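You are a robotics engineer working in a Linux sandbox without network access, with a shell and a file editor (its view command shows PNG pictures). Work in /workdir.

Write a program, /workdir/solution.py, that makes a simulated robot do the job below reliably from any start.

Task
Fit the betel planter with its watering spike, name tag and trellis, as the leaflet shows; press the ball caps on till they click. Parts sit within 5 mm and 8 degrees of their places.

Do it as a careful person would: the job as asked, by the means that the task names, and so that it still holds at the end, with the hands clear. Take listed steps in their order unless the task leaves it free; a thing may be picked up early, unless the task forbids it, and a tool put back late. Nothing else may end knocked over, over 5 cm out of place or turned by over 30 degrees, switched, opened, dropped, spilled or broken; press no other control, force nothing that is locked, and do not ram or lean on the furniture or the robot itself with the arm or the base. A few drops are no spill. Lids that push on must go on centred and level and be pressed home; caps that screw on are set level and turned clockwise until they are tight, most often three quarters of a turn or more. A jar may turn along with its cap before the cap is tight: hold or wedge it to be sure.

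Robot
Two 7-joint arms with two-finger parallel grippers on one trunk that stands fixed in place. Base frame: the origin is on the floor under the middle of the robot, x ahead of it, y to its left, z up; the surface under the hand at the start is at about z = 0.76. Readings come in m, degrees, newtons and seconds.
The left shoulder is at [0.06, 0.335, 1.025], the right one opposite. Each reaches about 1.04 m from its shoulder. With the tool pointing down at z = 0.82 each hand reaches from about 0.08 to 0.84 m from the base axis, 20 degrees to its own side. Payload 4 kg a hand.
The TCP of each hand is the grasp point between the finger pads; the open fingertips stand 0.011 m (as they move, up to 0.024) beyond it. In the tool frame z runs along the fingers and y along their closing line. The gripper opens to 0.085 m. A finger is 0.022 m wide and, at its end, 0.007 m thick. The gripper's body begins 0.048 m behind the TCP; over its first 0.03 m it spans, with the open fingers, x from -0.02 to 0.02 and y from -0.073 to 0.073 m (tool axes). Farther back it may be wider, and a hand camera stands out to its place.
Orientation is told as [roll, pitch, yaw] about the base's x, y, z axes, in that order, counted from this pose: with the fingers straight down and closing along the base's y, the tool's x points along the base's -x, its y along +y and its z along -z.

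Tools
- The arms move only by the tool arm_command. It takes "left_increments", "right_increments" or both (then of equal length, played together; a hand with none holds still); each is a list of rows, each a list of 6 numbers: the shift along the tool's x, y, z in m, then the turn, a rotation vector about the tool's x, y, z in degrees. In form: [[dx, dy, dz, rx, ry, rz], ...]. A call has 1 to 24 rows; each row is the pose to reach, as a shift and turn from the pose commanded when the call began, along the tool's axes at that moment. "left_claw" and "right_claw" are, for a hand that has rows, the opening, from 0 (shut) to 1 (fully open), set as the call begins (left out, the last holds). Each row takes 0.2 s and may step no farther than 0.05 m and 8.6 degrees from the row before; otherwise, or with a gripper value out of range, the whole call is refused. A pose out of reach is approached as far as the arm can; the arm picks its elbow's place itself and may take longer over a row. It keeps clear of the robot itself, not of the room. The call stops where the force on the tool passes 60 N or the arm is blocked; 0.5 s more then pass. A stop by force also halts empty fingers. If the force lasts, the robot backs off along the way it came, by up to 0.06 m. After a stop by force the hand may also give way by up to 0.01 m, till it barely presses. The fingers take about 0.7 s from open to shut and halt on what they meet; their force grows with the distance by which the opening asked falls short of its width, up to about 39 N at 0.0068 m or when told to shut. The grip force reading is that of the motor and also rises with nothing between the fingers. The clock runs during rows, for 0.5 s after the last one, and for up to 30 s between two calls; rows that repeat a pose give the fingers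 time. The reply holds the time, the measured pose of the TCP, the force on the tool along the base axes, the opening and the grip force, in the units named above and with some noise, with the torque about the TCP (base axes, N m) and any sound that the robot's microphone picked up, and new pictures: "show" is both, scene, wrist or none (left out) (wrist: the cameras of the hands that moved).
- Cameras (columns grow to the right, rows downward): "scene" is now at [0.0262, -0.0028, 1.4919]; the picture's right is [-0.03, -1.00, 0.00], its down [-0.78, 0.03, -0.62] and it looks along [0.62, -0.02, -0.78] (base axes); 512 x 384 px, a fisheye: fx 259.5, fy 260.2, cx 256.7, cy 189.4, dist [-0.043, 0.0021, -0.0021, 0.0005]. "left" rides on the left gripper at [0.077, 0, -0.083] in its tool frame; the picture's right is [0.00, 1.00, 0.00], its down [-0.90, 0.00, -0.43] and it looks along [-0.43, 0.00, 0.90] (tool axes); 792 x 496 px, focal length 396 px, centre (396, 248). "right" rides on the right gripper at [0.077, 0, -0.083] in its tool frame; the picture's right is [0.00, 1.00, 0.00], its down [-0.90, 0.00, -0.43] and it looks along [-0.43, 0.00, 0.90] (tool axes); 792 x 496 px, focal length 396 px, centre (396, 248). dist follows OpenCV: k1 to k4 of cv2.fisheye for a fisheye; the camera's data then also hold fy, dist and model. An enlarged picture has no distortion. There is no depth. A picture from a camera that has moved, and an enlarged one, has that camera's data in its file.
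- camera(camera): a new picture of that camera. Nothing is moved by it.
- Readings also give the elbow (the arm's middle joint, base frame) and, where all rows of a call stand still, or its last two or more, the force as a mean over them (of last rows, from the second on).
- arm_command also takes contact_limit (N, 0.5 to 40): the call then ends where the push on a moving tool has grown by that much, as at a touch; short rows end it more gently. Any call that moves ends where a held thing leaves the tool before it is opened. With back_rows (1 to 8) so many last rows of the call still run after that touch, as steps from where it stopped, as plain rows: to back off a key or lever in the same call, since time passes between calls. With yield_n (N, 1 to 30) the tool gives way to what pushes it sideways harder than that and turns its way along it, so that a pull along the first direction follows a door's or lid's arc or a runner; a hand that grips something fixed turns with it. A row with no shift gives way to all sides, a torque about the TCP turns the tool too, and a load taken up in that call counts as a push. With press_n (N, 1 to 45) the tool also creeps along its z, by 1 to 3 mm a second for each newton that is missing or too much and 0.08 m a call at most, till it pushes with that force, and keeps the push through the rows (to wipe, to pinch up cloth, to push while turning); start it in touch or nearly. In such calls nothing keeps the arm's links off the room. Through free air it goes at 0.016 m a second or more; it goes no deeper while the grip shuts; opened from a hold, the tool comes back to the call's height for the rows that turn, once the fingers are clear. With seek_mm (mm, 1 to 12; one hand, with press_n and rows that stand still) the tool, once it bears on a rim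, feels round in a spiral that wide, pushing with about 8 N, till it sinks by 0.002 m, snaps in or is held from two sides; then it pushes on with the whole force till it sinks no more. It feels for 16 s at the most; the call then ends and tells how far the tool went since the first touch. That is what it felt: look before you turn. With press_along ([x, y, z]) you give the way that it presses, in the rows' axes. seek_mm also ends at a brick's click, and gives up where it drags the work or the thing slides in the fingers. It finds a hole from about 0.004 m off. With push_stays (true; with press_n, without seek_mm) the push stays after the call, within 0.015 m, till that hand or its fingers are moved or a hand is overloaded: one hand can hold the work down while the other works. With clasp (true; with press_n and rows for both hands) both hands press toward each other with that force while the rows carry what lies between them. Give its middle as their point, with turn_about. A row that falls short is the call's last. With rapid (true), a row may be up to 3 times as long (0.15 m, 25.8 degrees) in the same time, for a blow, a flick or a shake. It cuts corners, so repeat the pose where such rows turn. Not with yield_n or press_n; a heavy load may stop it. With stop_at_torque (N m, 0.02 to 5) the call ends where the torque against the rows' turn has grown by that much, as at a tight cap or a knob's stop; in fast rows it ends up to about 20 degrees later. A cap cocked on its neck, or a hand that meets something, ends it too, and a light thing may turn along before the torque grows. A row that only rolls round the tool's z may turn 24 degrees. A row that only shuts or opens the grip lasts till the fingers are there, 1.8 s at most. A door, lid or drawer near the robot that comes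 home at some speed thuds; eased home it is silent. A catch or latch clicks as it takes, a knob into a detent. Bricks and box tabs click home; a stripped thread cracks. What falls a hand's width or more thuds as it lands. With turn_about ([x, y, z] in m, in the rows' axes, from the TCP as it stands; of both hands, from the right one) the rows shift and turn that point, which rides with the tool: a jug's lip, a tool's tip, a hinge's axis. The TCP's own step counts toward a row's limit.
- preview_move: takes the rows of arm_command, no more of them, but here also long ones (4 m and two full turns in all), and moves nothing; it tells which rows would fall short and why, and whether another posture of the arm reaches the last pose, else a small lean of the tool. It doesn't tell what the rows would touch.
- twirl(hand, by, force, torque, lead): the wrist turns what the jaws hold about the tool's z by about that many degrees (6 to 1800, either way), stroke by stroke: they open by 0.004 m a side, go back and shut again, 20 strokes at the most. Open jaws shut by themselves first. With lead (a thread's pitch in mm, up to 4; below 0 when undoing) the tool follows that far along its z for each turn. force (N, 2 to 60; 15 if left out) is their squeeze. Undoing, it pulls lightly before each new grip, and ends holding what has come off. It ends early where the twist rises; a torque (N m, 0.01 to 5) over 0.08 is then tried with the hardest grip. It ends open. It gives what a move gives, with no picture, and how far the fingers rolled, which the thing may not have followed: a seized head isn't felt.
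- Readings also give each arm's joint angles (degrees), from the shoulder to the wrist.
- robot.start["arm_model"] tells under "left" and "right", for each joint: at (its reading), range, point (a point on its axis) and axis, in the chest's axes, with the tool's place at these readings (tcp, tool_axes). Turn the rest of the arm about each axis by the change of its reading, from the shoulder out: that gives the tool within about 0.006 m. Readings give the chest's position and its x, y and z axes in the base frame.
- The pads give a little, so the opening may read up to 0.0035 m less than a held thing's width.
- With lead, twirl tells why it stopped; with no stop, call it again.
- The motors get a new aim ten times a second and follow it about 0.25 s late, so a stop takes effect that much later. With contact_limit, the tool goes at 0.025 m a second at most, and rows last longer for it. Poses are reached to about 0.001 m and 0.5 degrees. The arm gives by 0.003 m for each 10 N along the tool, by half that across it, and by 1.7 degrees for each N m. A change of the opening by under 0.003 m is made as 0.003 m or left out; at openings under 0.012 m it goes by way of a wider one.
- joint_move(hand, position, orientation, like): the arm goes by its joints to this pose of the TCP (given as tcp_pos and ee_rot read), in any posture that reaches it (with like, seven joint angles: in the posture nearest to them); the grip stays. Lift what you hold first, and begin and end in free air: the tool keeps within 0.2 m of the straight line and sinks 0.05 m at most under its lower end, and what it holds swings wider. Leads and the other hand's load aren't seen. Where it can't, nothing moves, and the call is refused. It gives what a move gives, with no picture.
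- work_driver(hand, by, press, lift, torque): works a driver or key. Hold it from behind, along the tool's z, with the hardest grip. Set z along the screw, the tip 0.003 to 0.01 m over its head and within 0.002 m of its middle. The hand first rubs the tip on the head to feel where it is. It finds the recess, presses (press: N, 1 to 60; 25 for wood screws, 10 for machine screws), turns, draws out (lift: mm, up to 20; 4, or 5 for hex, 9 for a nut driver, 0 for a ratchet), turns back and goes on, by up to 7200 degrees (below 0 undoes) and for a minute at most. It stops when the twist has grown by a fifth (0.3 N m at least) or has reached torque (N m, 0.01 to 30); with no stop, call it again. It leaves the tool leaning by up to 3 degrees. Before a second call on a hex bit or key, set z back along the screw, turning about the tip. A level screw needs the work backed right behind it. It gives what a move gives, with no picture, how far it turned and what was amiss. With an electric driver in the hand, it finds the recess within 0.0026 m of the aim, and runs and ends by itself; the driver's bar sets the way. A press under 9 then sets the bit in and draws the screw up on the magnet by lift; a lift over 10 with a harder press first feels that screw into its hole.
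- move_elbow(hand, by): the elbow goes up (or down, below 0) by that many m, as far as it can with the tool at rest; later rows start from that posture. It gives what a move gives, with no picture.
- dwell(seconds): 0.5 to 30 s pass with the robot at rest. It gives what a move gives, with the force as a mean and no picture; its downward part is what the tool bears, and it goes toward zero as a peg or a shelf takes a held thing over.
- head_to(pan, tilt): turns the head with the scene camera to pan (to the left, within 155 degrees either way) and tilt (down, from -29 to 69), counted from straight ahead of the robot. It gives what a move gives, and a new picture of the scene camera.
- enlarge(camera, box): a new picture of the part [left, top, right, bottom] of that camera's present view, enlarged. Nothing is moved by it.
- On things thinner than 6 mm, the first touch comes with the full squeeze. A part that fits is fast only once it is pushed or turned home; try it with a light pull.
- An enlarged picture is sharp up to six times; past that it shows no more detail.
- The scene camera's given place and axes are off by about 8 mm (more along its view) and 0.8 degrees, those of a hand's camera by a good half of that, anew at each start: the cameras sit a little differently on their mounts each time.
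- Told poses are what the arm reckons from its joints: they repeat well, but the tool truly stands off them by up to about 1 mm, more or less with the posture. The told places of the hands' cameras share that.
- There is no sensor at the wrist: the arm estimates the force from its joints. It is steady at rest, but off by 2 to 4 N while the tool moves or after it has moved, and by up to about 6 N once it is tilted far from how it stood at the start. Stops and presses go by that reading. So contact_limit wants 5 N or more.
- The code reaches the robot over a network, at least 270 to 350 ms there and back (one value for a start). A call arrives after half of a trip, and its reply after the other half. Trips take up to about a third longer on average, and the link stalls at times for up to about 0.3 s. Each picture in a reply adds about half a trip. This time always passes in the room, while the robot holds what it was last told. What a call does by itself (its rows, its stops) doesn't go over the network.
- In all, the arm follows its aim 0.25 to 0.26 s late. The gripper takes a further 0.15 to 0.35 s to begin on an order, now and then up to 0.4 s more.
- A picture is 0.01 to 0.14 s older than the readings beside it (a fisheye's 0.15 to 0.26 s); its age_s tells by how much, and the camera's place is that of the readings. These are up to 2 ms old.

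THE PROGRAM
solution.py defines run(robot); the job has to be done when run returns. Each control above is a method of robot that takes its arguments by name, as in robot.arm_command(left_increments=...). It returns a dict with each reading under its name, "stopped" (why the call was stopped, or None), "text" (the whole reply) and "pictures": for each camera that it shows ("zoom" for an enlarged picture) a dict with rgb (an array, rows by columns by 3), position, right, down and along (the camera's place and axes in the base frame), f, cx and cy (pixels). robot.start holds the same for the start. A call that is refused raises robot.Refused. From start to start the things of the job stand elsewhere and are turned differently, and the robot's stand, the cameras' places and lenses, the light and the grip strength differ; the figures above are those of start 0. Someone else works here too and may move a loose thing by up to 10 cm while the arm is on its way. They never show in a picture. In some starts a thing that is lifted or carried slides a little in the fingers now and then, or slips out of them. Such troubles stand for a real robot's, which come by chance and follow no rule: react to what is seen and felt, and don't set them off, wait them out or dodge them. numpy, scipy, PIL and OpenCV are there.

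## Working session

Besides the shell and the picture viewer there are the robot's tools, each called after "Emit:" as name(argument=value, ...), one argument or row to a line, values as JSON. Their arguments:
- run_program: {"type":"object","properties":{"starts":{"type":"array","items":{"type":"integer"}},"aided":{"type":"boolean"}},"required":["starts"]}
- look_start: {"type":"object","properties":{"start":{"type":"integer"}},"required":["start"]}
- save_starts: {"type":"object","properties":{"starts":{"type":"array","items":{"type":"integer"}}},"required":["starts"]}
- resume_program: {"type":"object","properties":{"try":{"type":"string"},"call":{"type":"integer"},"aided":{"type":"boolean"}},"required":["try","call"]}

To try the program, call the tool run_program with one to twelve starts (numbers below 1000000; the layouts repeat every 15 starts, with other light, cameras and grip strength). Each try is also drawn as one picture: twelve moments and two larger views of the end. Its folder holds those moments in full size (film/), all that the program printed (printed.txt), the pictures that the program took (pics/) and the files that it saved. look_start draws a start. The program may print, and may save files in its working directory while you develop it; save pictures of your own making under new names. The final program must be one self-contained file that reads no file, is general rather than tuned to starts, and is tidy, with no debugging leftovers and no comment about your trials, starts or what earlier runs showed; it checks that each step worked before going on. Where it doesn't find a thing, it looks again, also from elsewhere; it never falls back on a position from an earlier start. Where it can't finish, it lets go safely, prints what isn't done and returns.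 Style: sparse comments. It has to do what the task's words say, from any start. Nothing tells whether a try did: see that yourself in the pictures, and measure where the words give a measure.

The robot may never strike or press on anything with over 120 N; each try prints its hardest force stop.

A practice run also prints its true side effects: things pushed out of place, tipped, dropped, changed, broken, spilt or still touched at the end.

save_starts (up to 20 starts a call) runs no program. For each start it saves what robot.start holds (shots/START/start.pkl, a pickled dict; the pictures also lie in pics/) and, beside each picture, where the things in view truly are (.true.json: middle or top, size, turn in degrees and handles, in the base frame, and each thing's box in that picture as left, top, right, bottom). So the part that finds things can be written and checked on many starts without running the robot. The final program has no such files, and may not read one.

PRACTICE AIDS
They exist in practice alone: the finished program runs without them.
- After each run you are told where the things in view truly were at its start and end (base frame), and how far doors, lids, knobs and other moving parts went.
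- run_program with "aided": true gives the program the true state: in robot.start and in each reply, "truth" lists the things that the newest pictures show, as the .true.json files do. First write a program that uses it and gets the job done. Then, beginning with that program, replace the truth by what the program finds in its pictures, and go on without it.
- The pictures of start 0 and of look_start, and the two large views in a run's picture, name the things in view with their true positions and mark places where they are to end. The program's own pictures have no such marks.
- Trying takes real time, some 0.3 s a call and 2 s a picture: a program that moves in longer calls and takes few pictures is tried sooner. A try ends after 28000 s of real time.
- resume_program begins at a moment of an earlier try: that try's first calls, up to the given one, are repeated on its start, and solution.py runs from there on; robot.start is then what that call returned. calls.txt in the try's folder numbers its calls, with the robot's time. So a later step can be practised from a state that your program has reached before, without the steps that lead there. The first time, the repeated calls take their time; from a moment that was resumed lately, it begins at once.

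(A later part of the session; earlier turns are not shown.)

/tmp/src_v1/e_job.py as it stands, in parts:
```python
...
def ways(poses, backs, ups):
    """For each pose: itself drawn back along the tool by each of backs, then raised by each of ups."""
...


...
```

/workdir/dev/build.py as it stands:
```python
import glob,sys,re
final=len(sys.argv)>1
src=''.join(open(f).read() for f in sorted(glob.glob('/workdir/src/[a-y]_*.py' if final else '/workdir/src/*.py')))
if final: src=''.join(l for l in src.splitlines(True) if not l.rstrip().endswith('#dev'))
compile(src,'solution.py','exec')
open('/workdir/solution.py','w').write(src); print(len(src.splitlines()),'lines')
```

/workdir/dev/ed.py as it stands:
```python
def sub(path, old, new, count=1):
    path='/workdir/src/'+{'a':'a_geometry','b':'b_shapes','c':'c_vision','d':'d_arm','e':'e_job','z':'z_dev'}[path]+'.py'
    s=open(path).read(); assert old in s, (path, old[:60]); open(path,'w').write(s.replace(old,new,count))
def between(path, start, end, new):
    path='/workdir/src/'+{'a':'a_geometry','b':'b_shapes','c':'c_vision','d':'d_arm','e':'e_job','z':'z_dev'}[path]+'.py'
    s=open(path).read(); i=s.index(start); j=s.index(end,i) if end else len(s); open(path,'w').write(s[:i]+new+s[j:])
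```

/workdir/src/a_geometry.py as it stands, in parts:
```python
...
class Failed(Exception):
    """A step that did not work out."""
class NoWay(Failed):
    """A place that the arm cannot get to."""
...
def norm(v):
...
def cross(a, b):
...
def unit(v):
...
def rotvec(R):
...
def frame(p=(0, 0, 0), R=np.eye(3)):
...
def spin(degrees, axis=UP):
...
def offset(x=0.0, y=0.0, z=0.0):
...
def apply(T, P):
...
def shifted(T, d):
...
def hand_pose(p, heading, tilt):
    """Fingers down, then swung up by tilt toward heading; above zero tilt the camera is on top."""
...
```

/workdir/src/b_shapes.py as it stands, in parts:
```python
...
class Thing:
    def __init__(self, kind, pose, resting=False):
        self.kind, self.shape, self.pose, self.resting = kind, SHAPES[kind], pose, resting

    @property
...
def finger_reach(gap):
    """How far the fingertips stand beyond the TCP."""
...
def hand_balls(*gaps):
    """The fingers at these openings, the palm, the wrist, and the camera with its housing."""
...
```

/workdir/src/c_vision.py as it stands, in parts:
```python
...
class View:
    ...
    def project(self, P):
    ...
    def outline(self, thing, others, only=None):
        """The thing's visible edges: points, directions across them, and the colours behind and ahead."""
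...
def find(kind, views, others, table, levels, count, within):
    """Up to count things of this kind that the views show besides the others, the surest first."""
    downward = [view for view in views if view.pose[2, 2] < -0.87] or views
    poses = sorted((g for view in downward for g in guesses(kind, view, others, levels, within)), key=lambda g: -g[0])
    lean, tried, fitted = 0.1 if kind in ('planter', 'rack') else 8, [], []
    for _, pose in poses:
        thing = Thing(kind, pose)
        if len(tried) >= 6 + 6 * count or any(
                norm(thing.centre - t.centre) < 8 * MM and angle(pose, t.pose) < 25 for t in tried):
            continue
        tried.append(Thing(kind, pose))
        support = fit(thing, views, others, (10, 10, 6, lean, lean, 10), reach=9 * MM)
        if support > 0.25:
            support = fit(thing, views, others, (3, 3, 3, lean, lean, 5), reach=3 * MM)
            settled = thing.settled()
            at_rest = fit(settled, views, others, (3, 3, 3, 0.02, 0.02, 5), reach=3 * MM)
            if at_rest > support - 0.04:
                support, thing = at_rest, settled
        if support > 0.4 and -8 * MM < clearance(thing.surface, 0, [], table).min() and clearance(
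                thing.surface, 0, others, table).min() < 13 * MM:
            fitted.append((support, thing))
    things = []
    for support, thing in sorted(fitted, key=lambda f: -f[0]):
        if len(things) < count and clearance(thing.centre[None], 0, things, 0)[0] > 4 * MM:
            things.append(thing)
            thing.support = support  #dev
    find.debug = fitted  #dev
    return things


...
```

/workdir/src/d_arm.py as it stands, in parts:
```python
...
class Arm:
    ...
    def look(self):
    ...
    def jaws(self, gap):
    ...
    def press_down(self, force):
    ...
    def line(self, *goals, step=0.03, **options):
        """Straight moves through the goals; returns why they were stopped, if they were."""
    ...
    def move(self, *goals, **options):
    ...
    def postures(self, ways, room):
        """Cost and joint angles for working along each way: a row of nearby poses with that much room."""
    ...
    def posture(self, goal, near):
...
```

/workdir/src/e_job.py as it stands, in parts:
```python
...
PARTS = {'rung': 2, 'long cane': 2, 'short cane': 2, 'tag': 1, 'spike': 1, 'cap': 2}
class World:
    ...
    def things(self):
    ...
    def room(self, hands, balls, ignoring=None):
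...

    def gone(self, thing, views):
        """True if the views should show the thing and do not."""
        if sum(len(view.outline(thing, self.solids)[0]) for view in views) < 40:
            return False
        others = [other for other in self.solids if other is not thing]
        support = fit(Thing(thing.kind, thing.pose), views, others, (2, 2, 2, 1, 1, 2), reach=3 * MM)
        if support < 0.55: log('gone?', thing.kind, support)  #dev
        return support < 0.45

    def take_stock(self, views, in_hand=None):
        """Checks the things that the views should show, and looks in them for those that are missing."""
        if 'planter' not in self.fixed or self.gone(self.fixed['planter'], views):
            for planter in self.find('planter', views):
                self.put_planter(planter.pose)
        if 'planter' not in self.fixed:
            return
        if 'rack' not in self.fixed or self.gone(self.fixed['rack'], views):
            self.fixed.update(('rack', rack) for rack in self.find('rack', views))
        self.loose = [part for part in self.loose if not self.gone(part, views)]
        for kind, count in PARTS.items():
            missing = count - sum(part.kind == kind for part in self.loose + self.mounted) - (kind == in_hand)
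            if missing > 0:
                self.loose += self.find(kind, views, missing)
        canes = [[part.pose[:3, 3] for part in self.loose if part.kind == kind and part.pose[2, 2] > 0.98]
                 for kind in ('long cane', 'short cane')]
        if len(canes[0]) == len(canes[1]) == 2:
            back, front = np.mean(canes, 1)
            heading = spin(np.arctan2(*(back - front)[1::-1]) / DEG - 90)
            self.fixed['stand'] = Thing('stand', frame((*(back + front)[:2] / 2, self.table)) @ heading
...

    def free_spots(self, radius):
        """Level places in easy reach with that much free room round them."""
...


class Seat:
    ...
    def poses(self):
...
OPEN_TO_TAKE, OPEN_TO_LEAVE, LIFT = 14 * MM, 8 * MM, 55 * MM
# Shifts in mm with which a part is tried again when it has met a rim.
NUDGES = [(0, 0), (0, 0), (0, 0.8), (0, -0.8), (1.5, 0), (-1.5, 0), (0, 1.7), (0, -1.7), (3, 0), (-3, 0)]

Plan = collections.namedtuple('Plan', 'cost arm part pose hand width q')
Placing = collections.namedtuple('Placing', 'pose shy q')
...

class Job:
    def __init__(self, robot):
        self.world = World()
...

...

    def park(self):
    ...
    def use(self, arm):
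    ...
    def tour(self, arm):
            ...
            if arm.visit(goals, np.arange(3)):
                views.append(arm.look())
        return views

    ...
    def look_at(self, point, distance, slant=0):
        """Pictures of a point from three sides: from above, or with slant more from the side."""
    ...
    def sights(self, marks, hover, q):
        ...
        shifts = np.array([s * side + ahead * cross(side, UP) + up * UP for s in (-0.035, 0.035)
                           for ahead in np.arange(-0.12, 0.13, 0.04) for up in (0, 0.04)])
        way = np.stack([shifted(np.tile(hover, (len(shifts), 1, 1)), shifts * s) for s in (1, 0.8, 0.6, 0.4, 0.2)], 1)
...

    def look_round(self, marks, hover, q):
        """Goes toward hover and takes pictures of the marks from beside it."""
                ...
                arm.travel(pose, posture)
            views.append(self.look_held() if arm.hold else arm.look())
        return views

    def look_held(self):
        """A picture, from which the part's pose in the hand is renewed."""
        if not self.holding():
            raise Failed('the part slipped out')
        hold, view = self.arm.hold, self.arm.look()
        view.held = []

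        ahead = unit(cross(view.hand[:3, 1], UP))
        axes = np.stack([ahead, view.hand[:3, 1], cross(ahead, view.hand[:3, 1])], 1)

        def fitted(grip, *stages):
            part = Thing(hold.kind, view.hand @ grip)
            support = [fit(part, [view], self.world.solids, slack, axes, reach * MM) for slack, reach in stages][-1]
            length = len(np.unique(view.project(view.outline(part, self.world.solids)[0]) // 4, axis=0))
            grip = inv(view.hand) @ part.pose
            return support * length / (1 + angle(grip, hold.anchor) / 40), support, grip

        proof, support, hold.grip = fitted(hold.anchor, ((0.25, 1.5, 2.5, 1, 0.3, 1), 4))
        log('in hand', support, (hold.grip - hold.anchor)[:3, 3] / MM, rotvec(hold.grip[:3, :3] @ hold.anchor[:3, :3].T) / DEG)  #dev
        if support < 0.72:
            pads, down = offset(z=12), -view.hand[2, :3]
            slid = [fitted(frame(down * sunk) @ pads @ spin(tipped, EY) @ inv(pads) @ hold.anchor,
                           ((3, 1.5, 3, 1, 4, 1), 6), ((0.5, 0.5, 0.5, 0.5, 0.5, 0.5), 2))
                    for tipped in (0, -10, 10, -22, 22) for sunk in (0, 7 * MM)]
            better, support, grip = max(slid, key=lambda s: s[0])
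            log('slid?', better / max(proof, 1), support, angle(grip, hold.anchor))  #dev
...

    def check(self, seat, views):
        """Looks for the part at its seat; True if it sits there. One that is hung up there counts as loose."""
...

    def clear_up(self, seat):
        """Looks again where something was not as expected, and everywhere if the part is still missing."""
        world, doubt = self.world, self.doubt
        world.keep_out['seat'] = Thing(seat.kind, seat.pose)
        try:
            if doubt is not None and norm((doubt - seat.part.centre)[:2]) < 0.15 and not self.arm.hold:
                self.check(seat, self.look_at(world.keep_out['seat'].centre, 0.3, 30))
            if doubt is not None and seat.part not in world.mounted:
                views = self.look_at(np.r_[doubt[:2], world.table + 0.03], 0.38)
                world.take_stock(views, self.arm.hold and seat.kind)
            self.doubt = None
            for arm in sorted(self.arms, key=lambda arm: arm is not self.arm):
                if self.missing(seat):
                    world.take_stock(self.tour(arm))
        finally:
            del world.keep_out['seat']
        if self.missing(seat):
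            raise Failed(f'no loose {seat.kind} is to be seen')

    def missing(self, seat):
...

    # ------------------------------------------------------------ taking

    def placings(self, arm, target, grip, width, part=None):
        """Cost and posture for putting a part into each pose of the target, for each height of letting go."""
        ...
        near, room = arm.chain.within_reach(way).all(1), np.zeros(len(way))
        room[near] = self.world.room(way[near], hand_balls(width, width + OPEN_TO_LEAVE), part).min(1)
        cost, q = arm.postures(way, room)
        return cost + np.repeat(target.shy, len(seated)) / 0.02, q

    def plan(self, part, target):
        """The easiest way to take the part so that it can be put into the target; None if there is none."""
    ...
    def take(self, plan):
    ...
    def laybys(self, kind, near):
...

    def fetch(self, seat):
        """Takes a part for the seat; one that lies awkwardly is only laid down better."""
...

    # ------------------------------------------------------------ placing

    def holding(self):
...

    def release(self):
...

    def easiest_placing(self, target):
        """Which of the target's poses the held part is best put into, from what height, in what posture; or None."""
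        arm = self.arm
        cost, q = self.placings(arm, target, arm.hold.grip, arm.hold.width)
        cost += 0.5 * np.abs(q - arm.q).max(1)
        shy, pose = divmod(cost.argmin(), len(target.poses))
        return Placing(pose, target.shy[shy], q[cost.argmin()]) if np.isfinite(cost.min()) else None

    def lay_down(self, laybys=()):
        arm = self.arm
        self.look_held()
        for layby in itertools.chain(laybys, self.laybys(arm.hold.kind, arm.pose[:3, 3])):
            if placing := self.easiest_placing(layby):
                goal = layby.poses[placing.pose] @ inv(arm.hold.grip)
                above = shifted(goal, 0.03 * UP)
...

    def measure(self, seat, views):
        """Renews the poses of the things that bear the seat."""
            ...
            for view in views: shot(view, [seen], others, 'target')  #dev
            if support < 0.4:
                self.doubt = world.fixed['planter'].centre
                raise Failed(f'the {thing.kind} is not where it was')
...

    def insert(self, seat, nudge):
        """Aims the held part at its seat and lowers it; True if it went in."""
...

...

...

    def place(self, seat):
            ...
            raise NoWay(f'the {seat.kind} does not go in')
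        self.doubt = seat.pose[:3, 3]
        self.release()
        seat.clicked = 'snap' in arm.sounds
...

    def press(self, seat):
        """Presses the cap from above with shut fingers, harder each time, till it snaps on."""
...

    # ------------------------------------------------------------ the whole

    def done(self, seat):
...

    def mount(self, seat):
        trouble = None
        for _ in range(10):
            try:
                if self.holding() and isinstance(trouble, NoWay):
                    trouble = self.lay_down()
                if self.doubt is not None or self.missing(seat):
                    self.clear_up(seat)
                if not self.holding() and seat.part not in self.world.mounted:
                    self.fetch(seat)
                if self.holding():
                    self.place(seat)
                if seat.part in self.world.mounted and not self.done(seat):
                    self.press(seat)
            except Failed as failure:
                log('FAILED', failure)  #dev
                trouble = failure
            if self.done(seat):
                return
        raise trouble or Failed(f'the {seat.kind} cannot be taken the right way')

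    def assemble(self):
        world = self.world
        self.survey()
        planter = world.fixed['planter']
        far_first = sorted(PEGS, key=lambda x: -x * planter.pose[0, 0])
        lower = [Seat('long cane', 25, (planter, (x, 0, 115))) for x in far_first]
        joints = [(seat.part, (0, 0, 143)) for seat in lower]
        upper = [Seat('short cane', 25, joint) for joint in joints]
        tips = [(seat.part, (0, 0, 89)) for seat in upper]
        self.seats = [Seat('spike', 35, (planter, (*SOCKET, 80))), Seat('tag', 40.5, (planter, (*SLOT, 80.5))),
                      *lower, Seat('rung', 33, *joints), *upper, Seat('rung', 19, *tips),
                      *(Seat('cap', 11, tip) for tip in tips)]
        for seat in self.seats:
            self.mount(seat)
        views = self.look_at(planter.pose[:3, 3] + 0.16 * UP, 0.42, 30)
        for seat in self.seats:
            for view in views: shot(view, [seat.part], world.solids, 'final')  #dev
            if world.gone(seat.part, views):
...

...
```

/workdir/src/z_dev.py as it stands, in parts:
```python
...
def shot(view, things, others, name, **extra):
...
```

```bash
cd /workdir && cat > /tmp/e.py <<'EOF'
exec(open('/workdir/dev/ed.py').read())
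# --- things know how sure they are
sub('b','''        self.kind, self.shape, self.pose, self.resting = kind, SHAPES[kind], pose, resting
''','''        self.kind, self.shape, self.pose, self.resting, self.sure = kind, SHAPES[kind], pose, resting, True
''')
sub('c','''            things.append(thing)
            thing.support = support  #dev
''','''            things.append(thing)
            thing.sure = support > 0.6
            thing.support = support  #dev
''')
between('e','''    def gone(self, thing, views):''','''        others = [other for other in self.solids if other is not thing]''','''    def count(self, kind):
        return sum(part.kind == kind and part.sure for part in self.loose + self.mounted)

    def gone(self, thing, views):
        """True if the views should show the thing and do not, or if it was only a guess."""
        if sum(len(view.outline(thing, self.solids)[0]) for view in views) < 40:
            return False
''')
sub('e',"        return support < 0.45\n","        return support < 0.45 or not thing.sure\n")
sub('e',"missing = count - sum(part.kind == kind for part in self.loose + self.mounted) - (kind == in_hand)","missing = count - self.count(kind) - (kind == in_hand)")
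sub('e','''    def free_spots(self, radius):''','''    def on_brink(self, part):
        """True for a part that lies on the cane board, so near its edge that a jolt would roll it off."""
        if 'stand' not in self.fixed:
            return False
        x, y, z = np.abs(apply(inv(self.fixed['stand'].pose), part.centre)) / MM
        return z > 15 and -8 < max(x - 150, y - 110) < 3

    def free_spots(self, radius):''')
between('e','''# Shifts in mm with which a part is tried again''','''Plan = collections''','\n')
sub('e','''class Job:
''','''def nudges(kind):
    """Shifts in mm at which a part is lowered till it finds its opening, the likeliest first."""
    step, spread = ((4, 0.6), (2.2, 1.2)) if kind == 'tag' else ((2, 2), (2.5, 1.3))
    grid = np.array(list(itertools.product(range(-4, 5), repeat=2))) * step
    return grid[np.argsort(norm(grid / spread))[:17]]


class Job:
''')
sub('e',"for up in (0, 0.04)])","for up in (0, 0.04, 0.08)])")
sub('e',"views.append(self.look_held() if arm.hold else arm.look())","views.append(arm.look())")
between('e','''    def look_held(self):''','''    def check(self, seat, views):''','''    def look_held(self):
        """Renews where the held part's foot points; it may have sunk and tipped between the pads."""
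        hold, view, solids = self.arm.hold, self.arm.look(), self.world.solids
        view.held, taken, side = [], view.hand @ hold.anchor, view.hand[:3, 1]
        ahead = unit(cross(side, UP))
        pads = frame(apply(view.hand, 12 * MM * UP), np.stack([ahead, side, cross(ahead, side)], 1))

        def fitted(slide, slack):
            part = Thing(hold.kind, pads @ slide @ inv(pads) @ taken)
            support = fit(part, [view], solids, slack, 3 * MM, pivot=pads)
            log('in hand', support, (part.pose - taken)[:3, 3] @ pads[:3, :3] / MM, rotvec(part.pose[:3, :3] @ taken[:3, :3].T) @ pads[:3, :3] / DEG)  #dev
            return support * len(np.unique(view.project(view.outline(part, solids)[0]) // 4, axis=0)), part.pose

        proof, pose = fitted(np.eye(4), (0.2, 1.5, 0.2, 0.3 if hold.kind == 'tag' else 0.7, 0.2, 0.7))
        # A cap lies in the fingers' shadow, where its outline cannot tell a slide.
        if hold.kind != 'cap':
            better, slid = max((fitted(offset(z=-4) @ spin(tipped, EY), (0.3, 1.5, 2, 0.7, 1.5, 0.7))
                                for tipped in (0, -3, 3)), key=lambda found: found[0])
            if better > 1.13 * proof:
                log('SLID', better / max(proof, 1), (slid - taken)[:3, 3] @ pads[:3, :3] / MM, rotvec(slid[:3, :3] @ taken[:3, :3].T) @ pads[:3, :3] / DEG)  #dev
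                pose = slid
        shot(view, [Thing(hold.kind, pose)], solids, 'held', anchor=hold.anchor)  #dev
        hold.grip = inv(view.hand) @ shifted(pose, UP * (taken - pose)[2, 3])

''')
between('e','''    def clear_up(self, seat):''','''    # ------------------------------------------------------------ taking''','''    def clear_up(self, seat):
        """Looks again where something was not as expected, and everywhere if a part is still missing."""
        world, doubt, hold = self.world, self.doubt, self.arm.hold
        world.keep_out['seat'] = Thing(seat.kind, seat.pose)
        try:
            if doubt is not None and norm((doubt - seat.part.centre)[:2]) < 0.15 and not hold:
                self.check(seat, self.look_at(world.keep_out['seat'].centre, 0.3, 30))
            if doubt is not None and seat.part not in world.mounted:
                world.take_stock(self.look_at(np.r_[doubt[:2], world.table + 0.03], 0.38), hold and hold.kind)
            self.doubt = None
            for arm in sorted(self.arms, key=lambda arm: arm is not self.arm):
                if not hold and seat.part not in world.mounted and world.count(seat.kind) < PARTS[seat.kind]:
                    world.take_stock(self.tour(arm))
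        finally:
            del world.keep_out['seat']

''')
sub('e','''    def placings(self, arm, target, grip, width, part=None):''','''    def placings(self, arm, target, grip, width, part=None, leeway=0.0):''')
sub('e',"hand_balls(width, width + OPEN_TO_LEAVE), part).min(1)\n","hand_balls(width, width + OPEN_TO_LEAVE), part).min(1) + leeway\n")
between('e','''    def fetch(self, seat):''','''    # ------------------------------------------------------------ placing''','''    def move_aside(self, part):
        """Lays the part down where it is free and easy to take; False if there is no way to."""
        for layby in self.laybys(part.kind, part.centre):
            if plan := self.plan(part, layby):
                self.take(plan)
                self.lay_down([layby])
                return True
        return False

    def fetch(self, seat):
        """Takes a part for the seat; one that lies awkwardly is only laid down better."""
        parts = [part for part in self.world.loose if part.kind == seat.kind]
        if not parts:
            raise Failed(f'no loose {seat.kind} is to be seen')
        parts.sort(key=lambda part: norm(part.centre - seat.pose[:3, 3]) - part.sure)
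        for part in parts:
            if plan := self.plan(part, seat):
                return self.take(plan)
        if not any(self.move_aside(part) for part in parts):
            self.doubt = parts[0].centre
            raise NoWay(f'the {seat.kind} cannot be reached')

''')
between('e','''    def easiest_placing(self, target):''','''        for layby in itertools.chain(laybys''','''    def easiest_placing(self, target):
        """Which of the target's poses the held part is best put into, from what height, in what posture; or None."""
        arm = self.arm
        for leeway in (0, 3 * MM):
            cost, q = self.placings(arm, target, arm.hold.anchor, arm.hold.width, leeway=leeway)
            cost += 0.5 * np.abs(q - arm.q).max(1)
            if np.isfinite(cost.min()):
                shy, pose = divmod(cost.argmin(), len(target.poses))
                return Placing(pose, target.shy[shy], q[cost.argmin()])
        return None

    def lay_down(self, laybys=()):
        arm = self.arm
''')
sub('e',"            if support < 0.4:\n                self.doubt = world.fixed['planter'].centre","            if support < 0.3:\n                self.doubt = world.fixed['planter'].centre")
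between('e','''    def insert(self, seat, nudge):''','''        self.doubt = seat.pose[:3, 3]
        self.release()''','''    def insert(self, seat):
        """Aims the held part at its seat and lowers it, a little aside each time that it meets a rim."""
        arm, placing = self.arm, self.easiest_placing(seat)
        if not placing:
            raise NoWay(f'the {seat.kind} cannot be brought to its place')

        def above(height, nudge=(0, 0)):
            if not self.holding():
                raise Failed(f'the {seat.kind} slipped out')
            return shifted(seat.poses[placing.pose] @ offset(*nudge) @ inv(arm.hold.grip), UP * height)

        log('place', above(0)[:3, 2], 'shy', placing.shy / MM)  #dev
        marks, clear = [(thing, entry) for (thing, _), entry in zip(seat.mouths, seat.entries)], seat.depth + 0.012
        self.measure(seat, self.look_round(marks, above(clear + 0.006), placing.q))
        arm.move(above(clear + 0.006), above(clear))
        self.look_held()
        arm.sounds = ''
        for nudge in nudges(seat.kind):
            arm.move(above(clear, nudge))
            arm.line(above(placing.shy, nudge), step=4 * MM, contact_limit=8)
            high = (arm.pose - above(0))[2, 3]
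            log('INSERT', seat.kind, nudge, 'high', high / MM, (arm.pose - above(0))[:2, 3] / MM)  #dev
            if seat.depth - high > min(0.35 * seat.depth, 0.0115) or 'snap' in arm.sounds:
                return
            clear = max(high, seat.depth) + 5 * MM
            arm.move(shifted(arm.aim, UP * (clear - high)), step=0.01)
        arm.move(above(seat.depth + 0.02))
        raise Failed(f'the {seat.kind} does not go in')

    def place(self, seat):
        arm = self.arm
        self.insert(seat)
''')
between('e','''    def press(self, seat):''','''    # ------------------------------------------------------------ the whole''','''    def pressing(self, seat):
        """The best arm to press the cap, the hand's pose as it touches, and the posture."""
        tilts, headings = np.array(list(itertools.product((0, 15, 30, 45, 60, 75), range(-180, 180, 20)))).T
        # A tilted hand sets the lower edge of its fingertips on the cap's axis, so that the cap stays level.
        hands = np.array([hand_pose(seat.pose[:3, 3] + 32.5 * MM * UP, heading, tilt)
                          @ offset(min(tilt, 10), 0, -finger_reach(0) / MM) for tilt, heading in zip(tilts, headings)])
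        way, options = ways(hands, (), (0, 0.02, 0.04)), []
        for arm in self.arms:
            cost, q = arm.postures(way, self.world.room(way, hand_balls(0), seat.part).min(1))
            cost += tilts / 15 + 0.3 * np.abs(q - arm.q).max(1) + (arm is not self.arm)
            options.append((cost.min(), arm, hands[cost.argmin()], q[cost.argmin()]))
        cost, *best = min(options, key=lambda option: option[0])
        log('PRESS', best[0].name, cost, best[1][:3, 2])  #dev
        if np.isinf(cost):
            raise NoWay('the cap cannot be reached from above')
        return best

    def press(self, seat):
        """Presses the cap from above with shut fingers, harder each time, till it snaps on."""
        arm, touch, q = self.pressing(seat)
        self.use(arm)
        arm.jaws(0)
        cap, hover = Thing('cap', shifted(seat.pose, 1.5 * MM * UP)), shifted(touch, 0.04 * UP)
        views = self.look_round([(seat.part, seat.part.centre)], hover, q)
        self.doubt, arm.sounds = seat.pose[:3, 3], ''
        support = fit(cap, views, [t for t in self.world.solids if t is not seat.part], (3, 3, 0.5, 0.2, 0.2, 1), 6 * MM)
        log('press aim', support, (cap.pose - seat.pose)[:3, 3] / MM)  #dev
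        for view in views: shot(view, [cap], [t for t in self.world.solids if t is not seat.part], 'press')  #dev
        if support < 0.3:
            raise Failed('the cap is not on its pin')
        arm.move(hover)
        for ahead in (0, 2 * MM, -2 * MM):
            aim = shifted(touch, (cap.centre - seat.part.centre) * [1, 1, 0] + ahead * cross(touch[:3, 1], UP))
            arm.move(shifted(aim, 8 * MM * UP), shifted(aim, 3 * MM * UP), step=0.01)
            for force in (10, 16, 22, 28, 33, 39, 45):
                stopped = arm.press_down(force)
                log('press', force, (arm.pose - aim)[:3, 3] / MM, rotvec(arm.pose[:3, :3] @ aim[:3, :3].T) / DEG, arm.reply[arm.name + '_force'], stopped)  #dev
                if stopped or 'snap' in arm.sounds or norm((arm.pose - aim)[:3, 3]) > 7 * MM:
                    break
            arm.move(shifted(arm.aim, 10 * MM * UP), step=2 * MM)
            if 'snap' in arm.sounds:
                seat.clicked, self.doubt = True, None
                break
        arm.move(hover)
        if not seat.clicked:
            raise Failed('the cap did not click')

''')
between('e','''    def mount(self, seat):''','''    def assemble(self):''','''    def mount(self, seat):
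        world, trouble = self.world, None
        for _ in range(12):
            try:
                if self.holding() and trouble and self.doubt is None:
                    with contextlib.suppress(NoWay):
                        self.lay_down()
                if self.doubt is not None or world.count(seat.kind) < PARTS[seat.kind]:
                    self.clear_up(seat)
                if not self.holding() and seat.part not in world.mounted:
                    trouble = self.fetch(seat)
                if self.holding():
                    self.place(seat)
                if seat.part in world.mounted and not self.done(seat):
                    self.press(seat)
            except Failed as failure:
                log('FAILED', failure)  #dev
                trouble = failure
            if self.done(seat):
                return
        raise trouble or Failed(f'the {seat.kind} cannot be taken the right way')

    def secure_caps(self):
        for cap in [part for part in self.world.loose if part.kind == 'cap' and self.world.on_brink(part)]:
            log('SECURE', cap.centre)  #dev
            with contextlib.suppress(Failed):
                self.move_aside(cap)
            if self.holding():
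                self.lay_down()
            if self.doubt is not None:
                self.world.take_stock(self.look_at(np.r_[self.doubt[:2], self.world.table + 0.03], 0.38))
                self.doubt = None

''')
sub('e','''        for seat in self.seats:
            self.mount(seat)
''','''        for seat in self.seats:
            if seat is lower[0]:
                self.secure_caps()
            self.mount(seat)
''')
EOF
python /tmp/e.py; grep -n "missing\|axes=\|, axes," src/e_job.py | head
```

```text
57:        """Checks the things that the views should show, and looks in them for those that are missing."""
67:            missing = count - self.count(kind) - (kind == in_hand)
68:            if missing > 0:
69:                self.loose += self.find(kind, views, missing)
325:        """Looks again where something was not as expected, and everywhere if a part is still missing."""
```

```bash
cd /workdir && python dev/build.py && python -c "import solution" && wc -l solution.py src/*
```

```text
1574 lines
  1574 solution.py
    86 src/a_geometry.py
   224 src/b_shapes.py
   290 src/c_vision.py
   253 src/d_arm.py
   664 src/e_job.py
    57 src/z_dev.py
  3148 total
```

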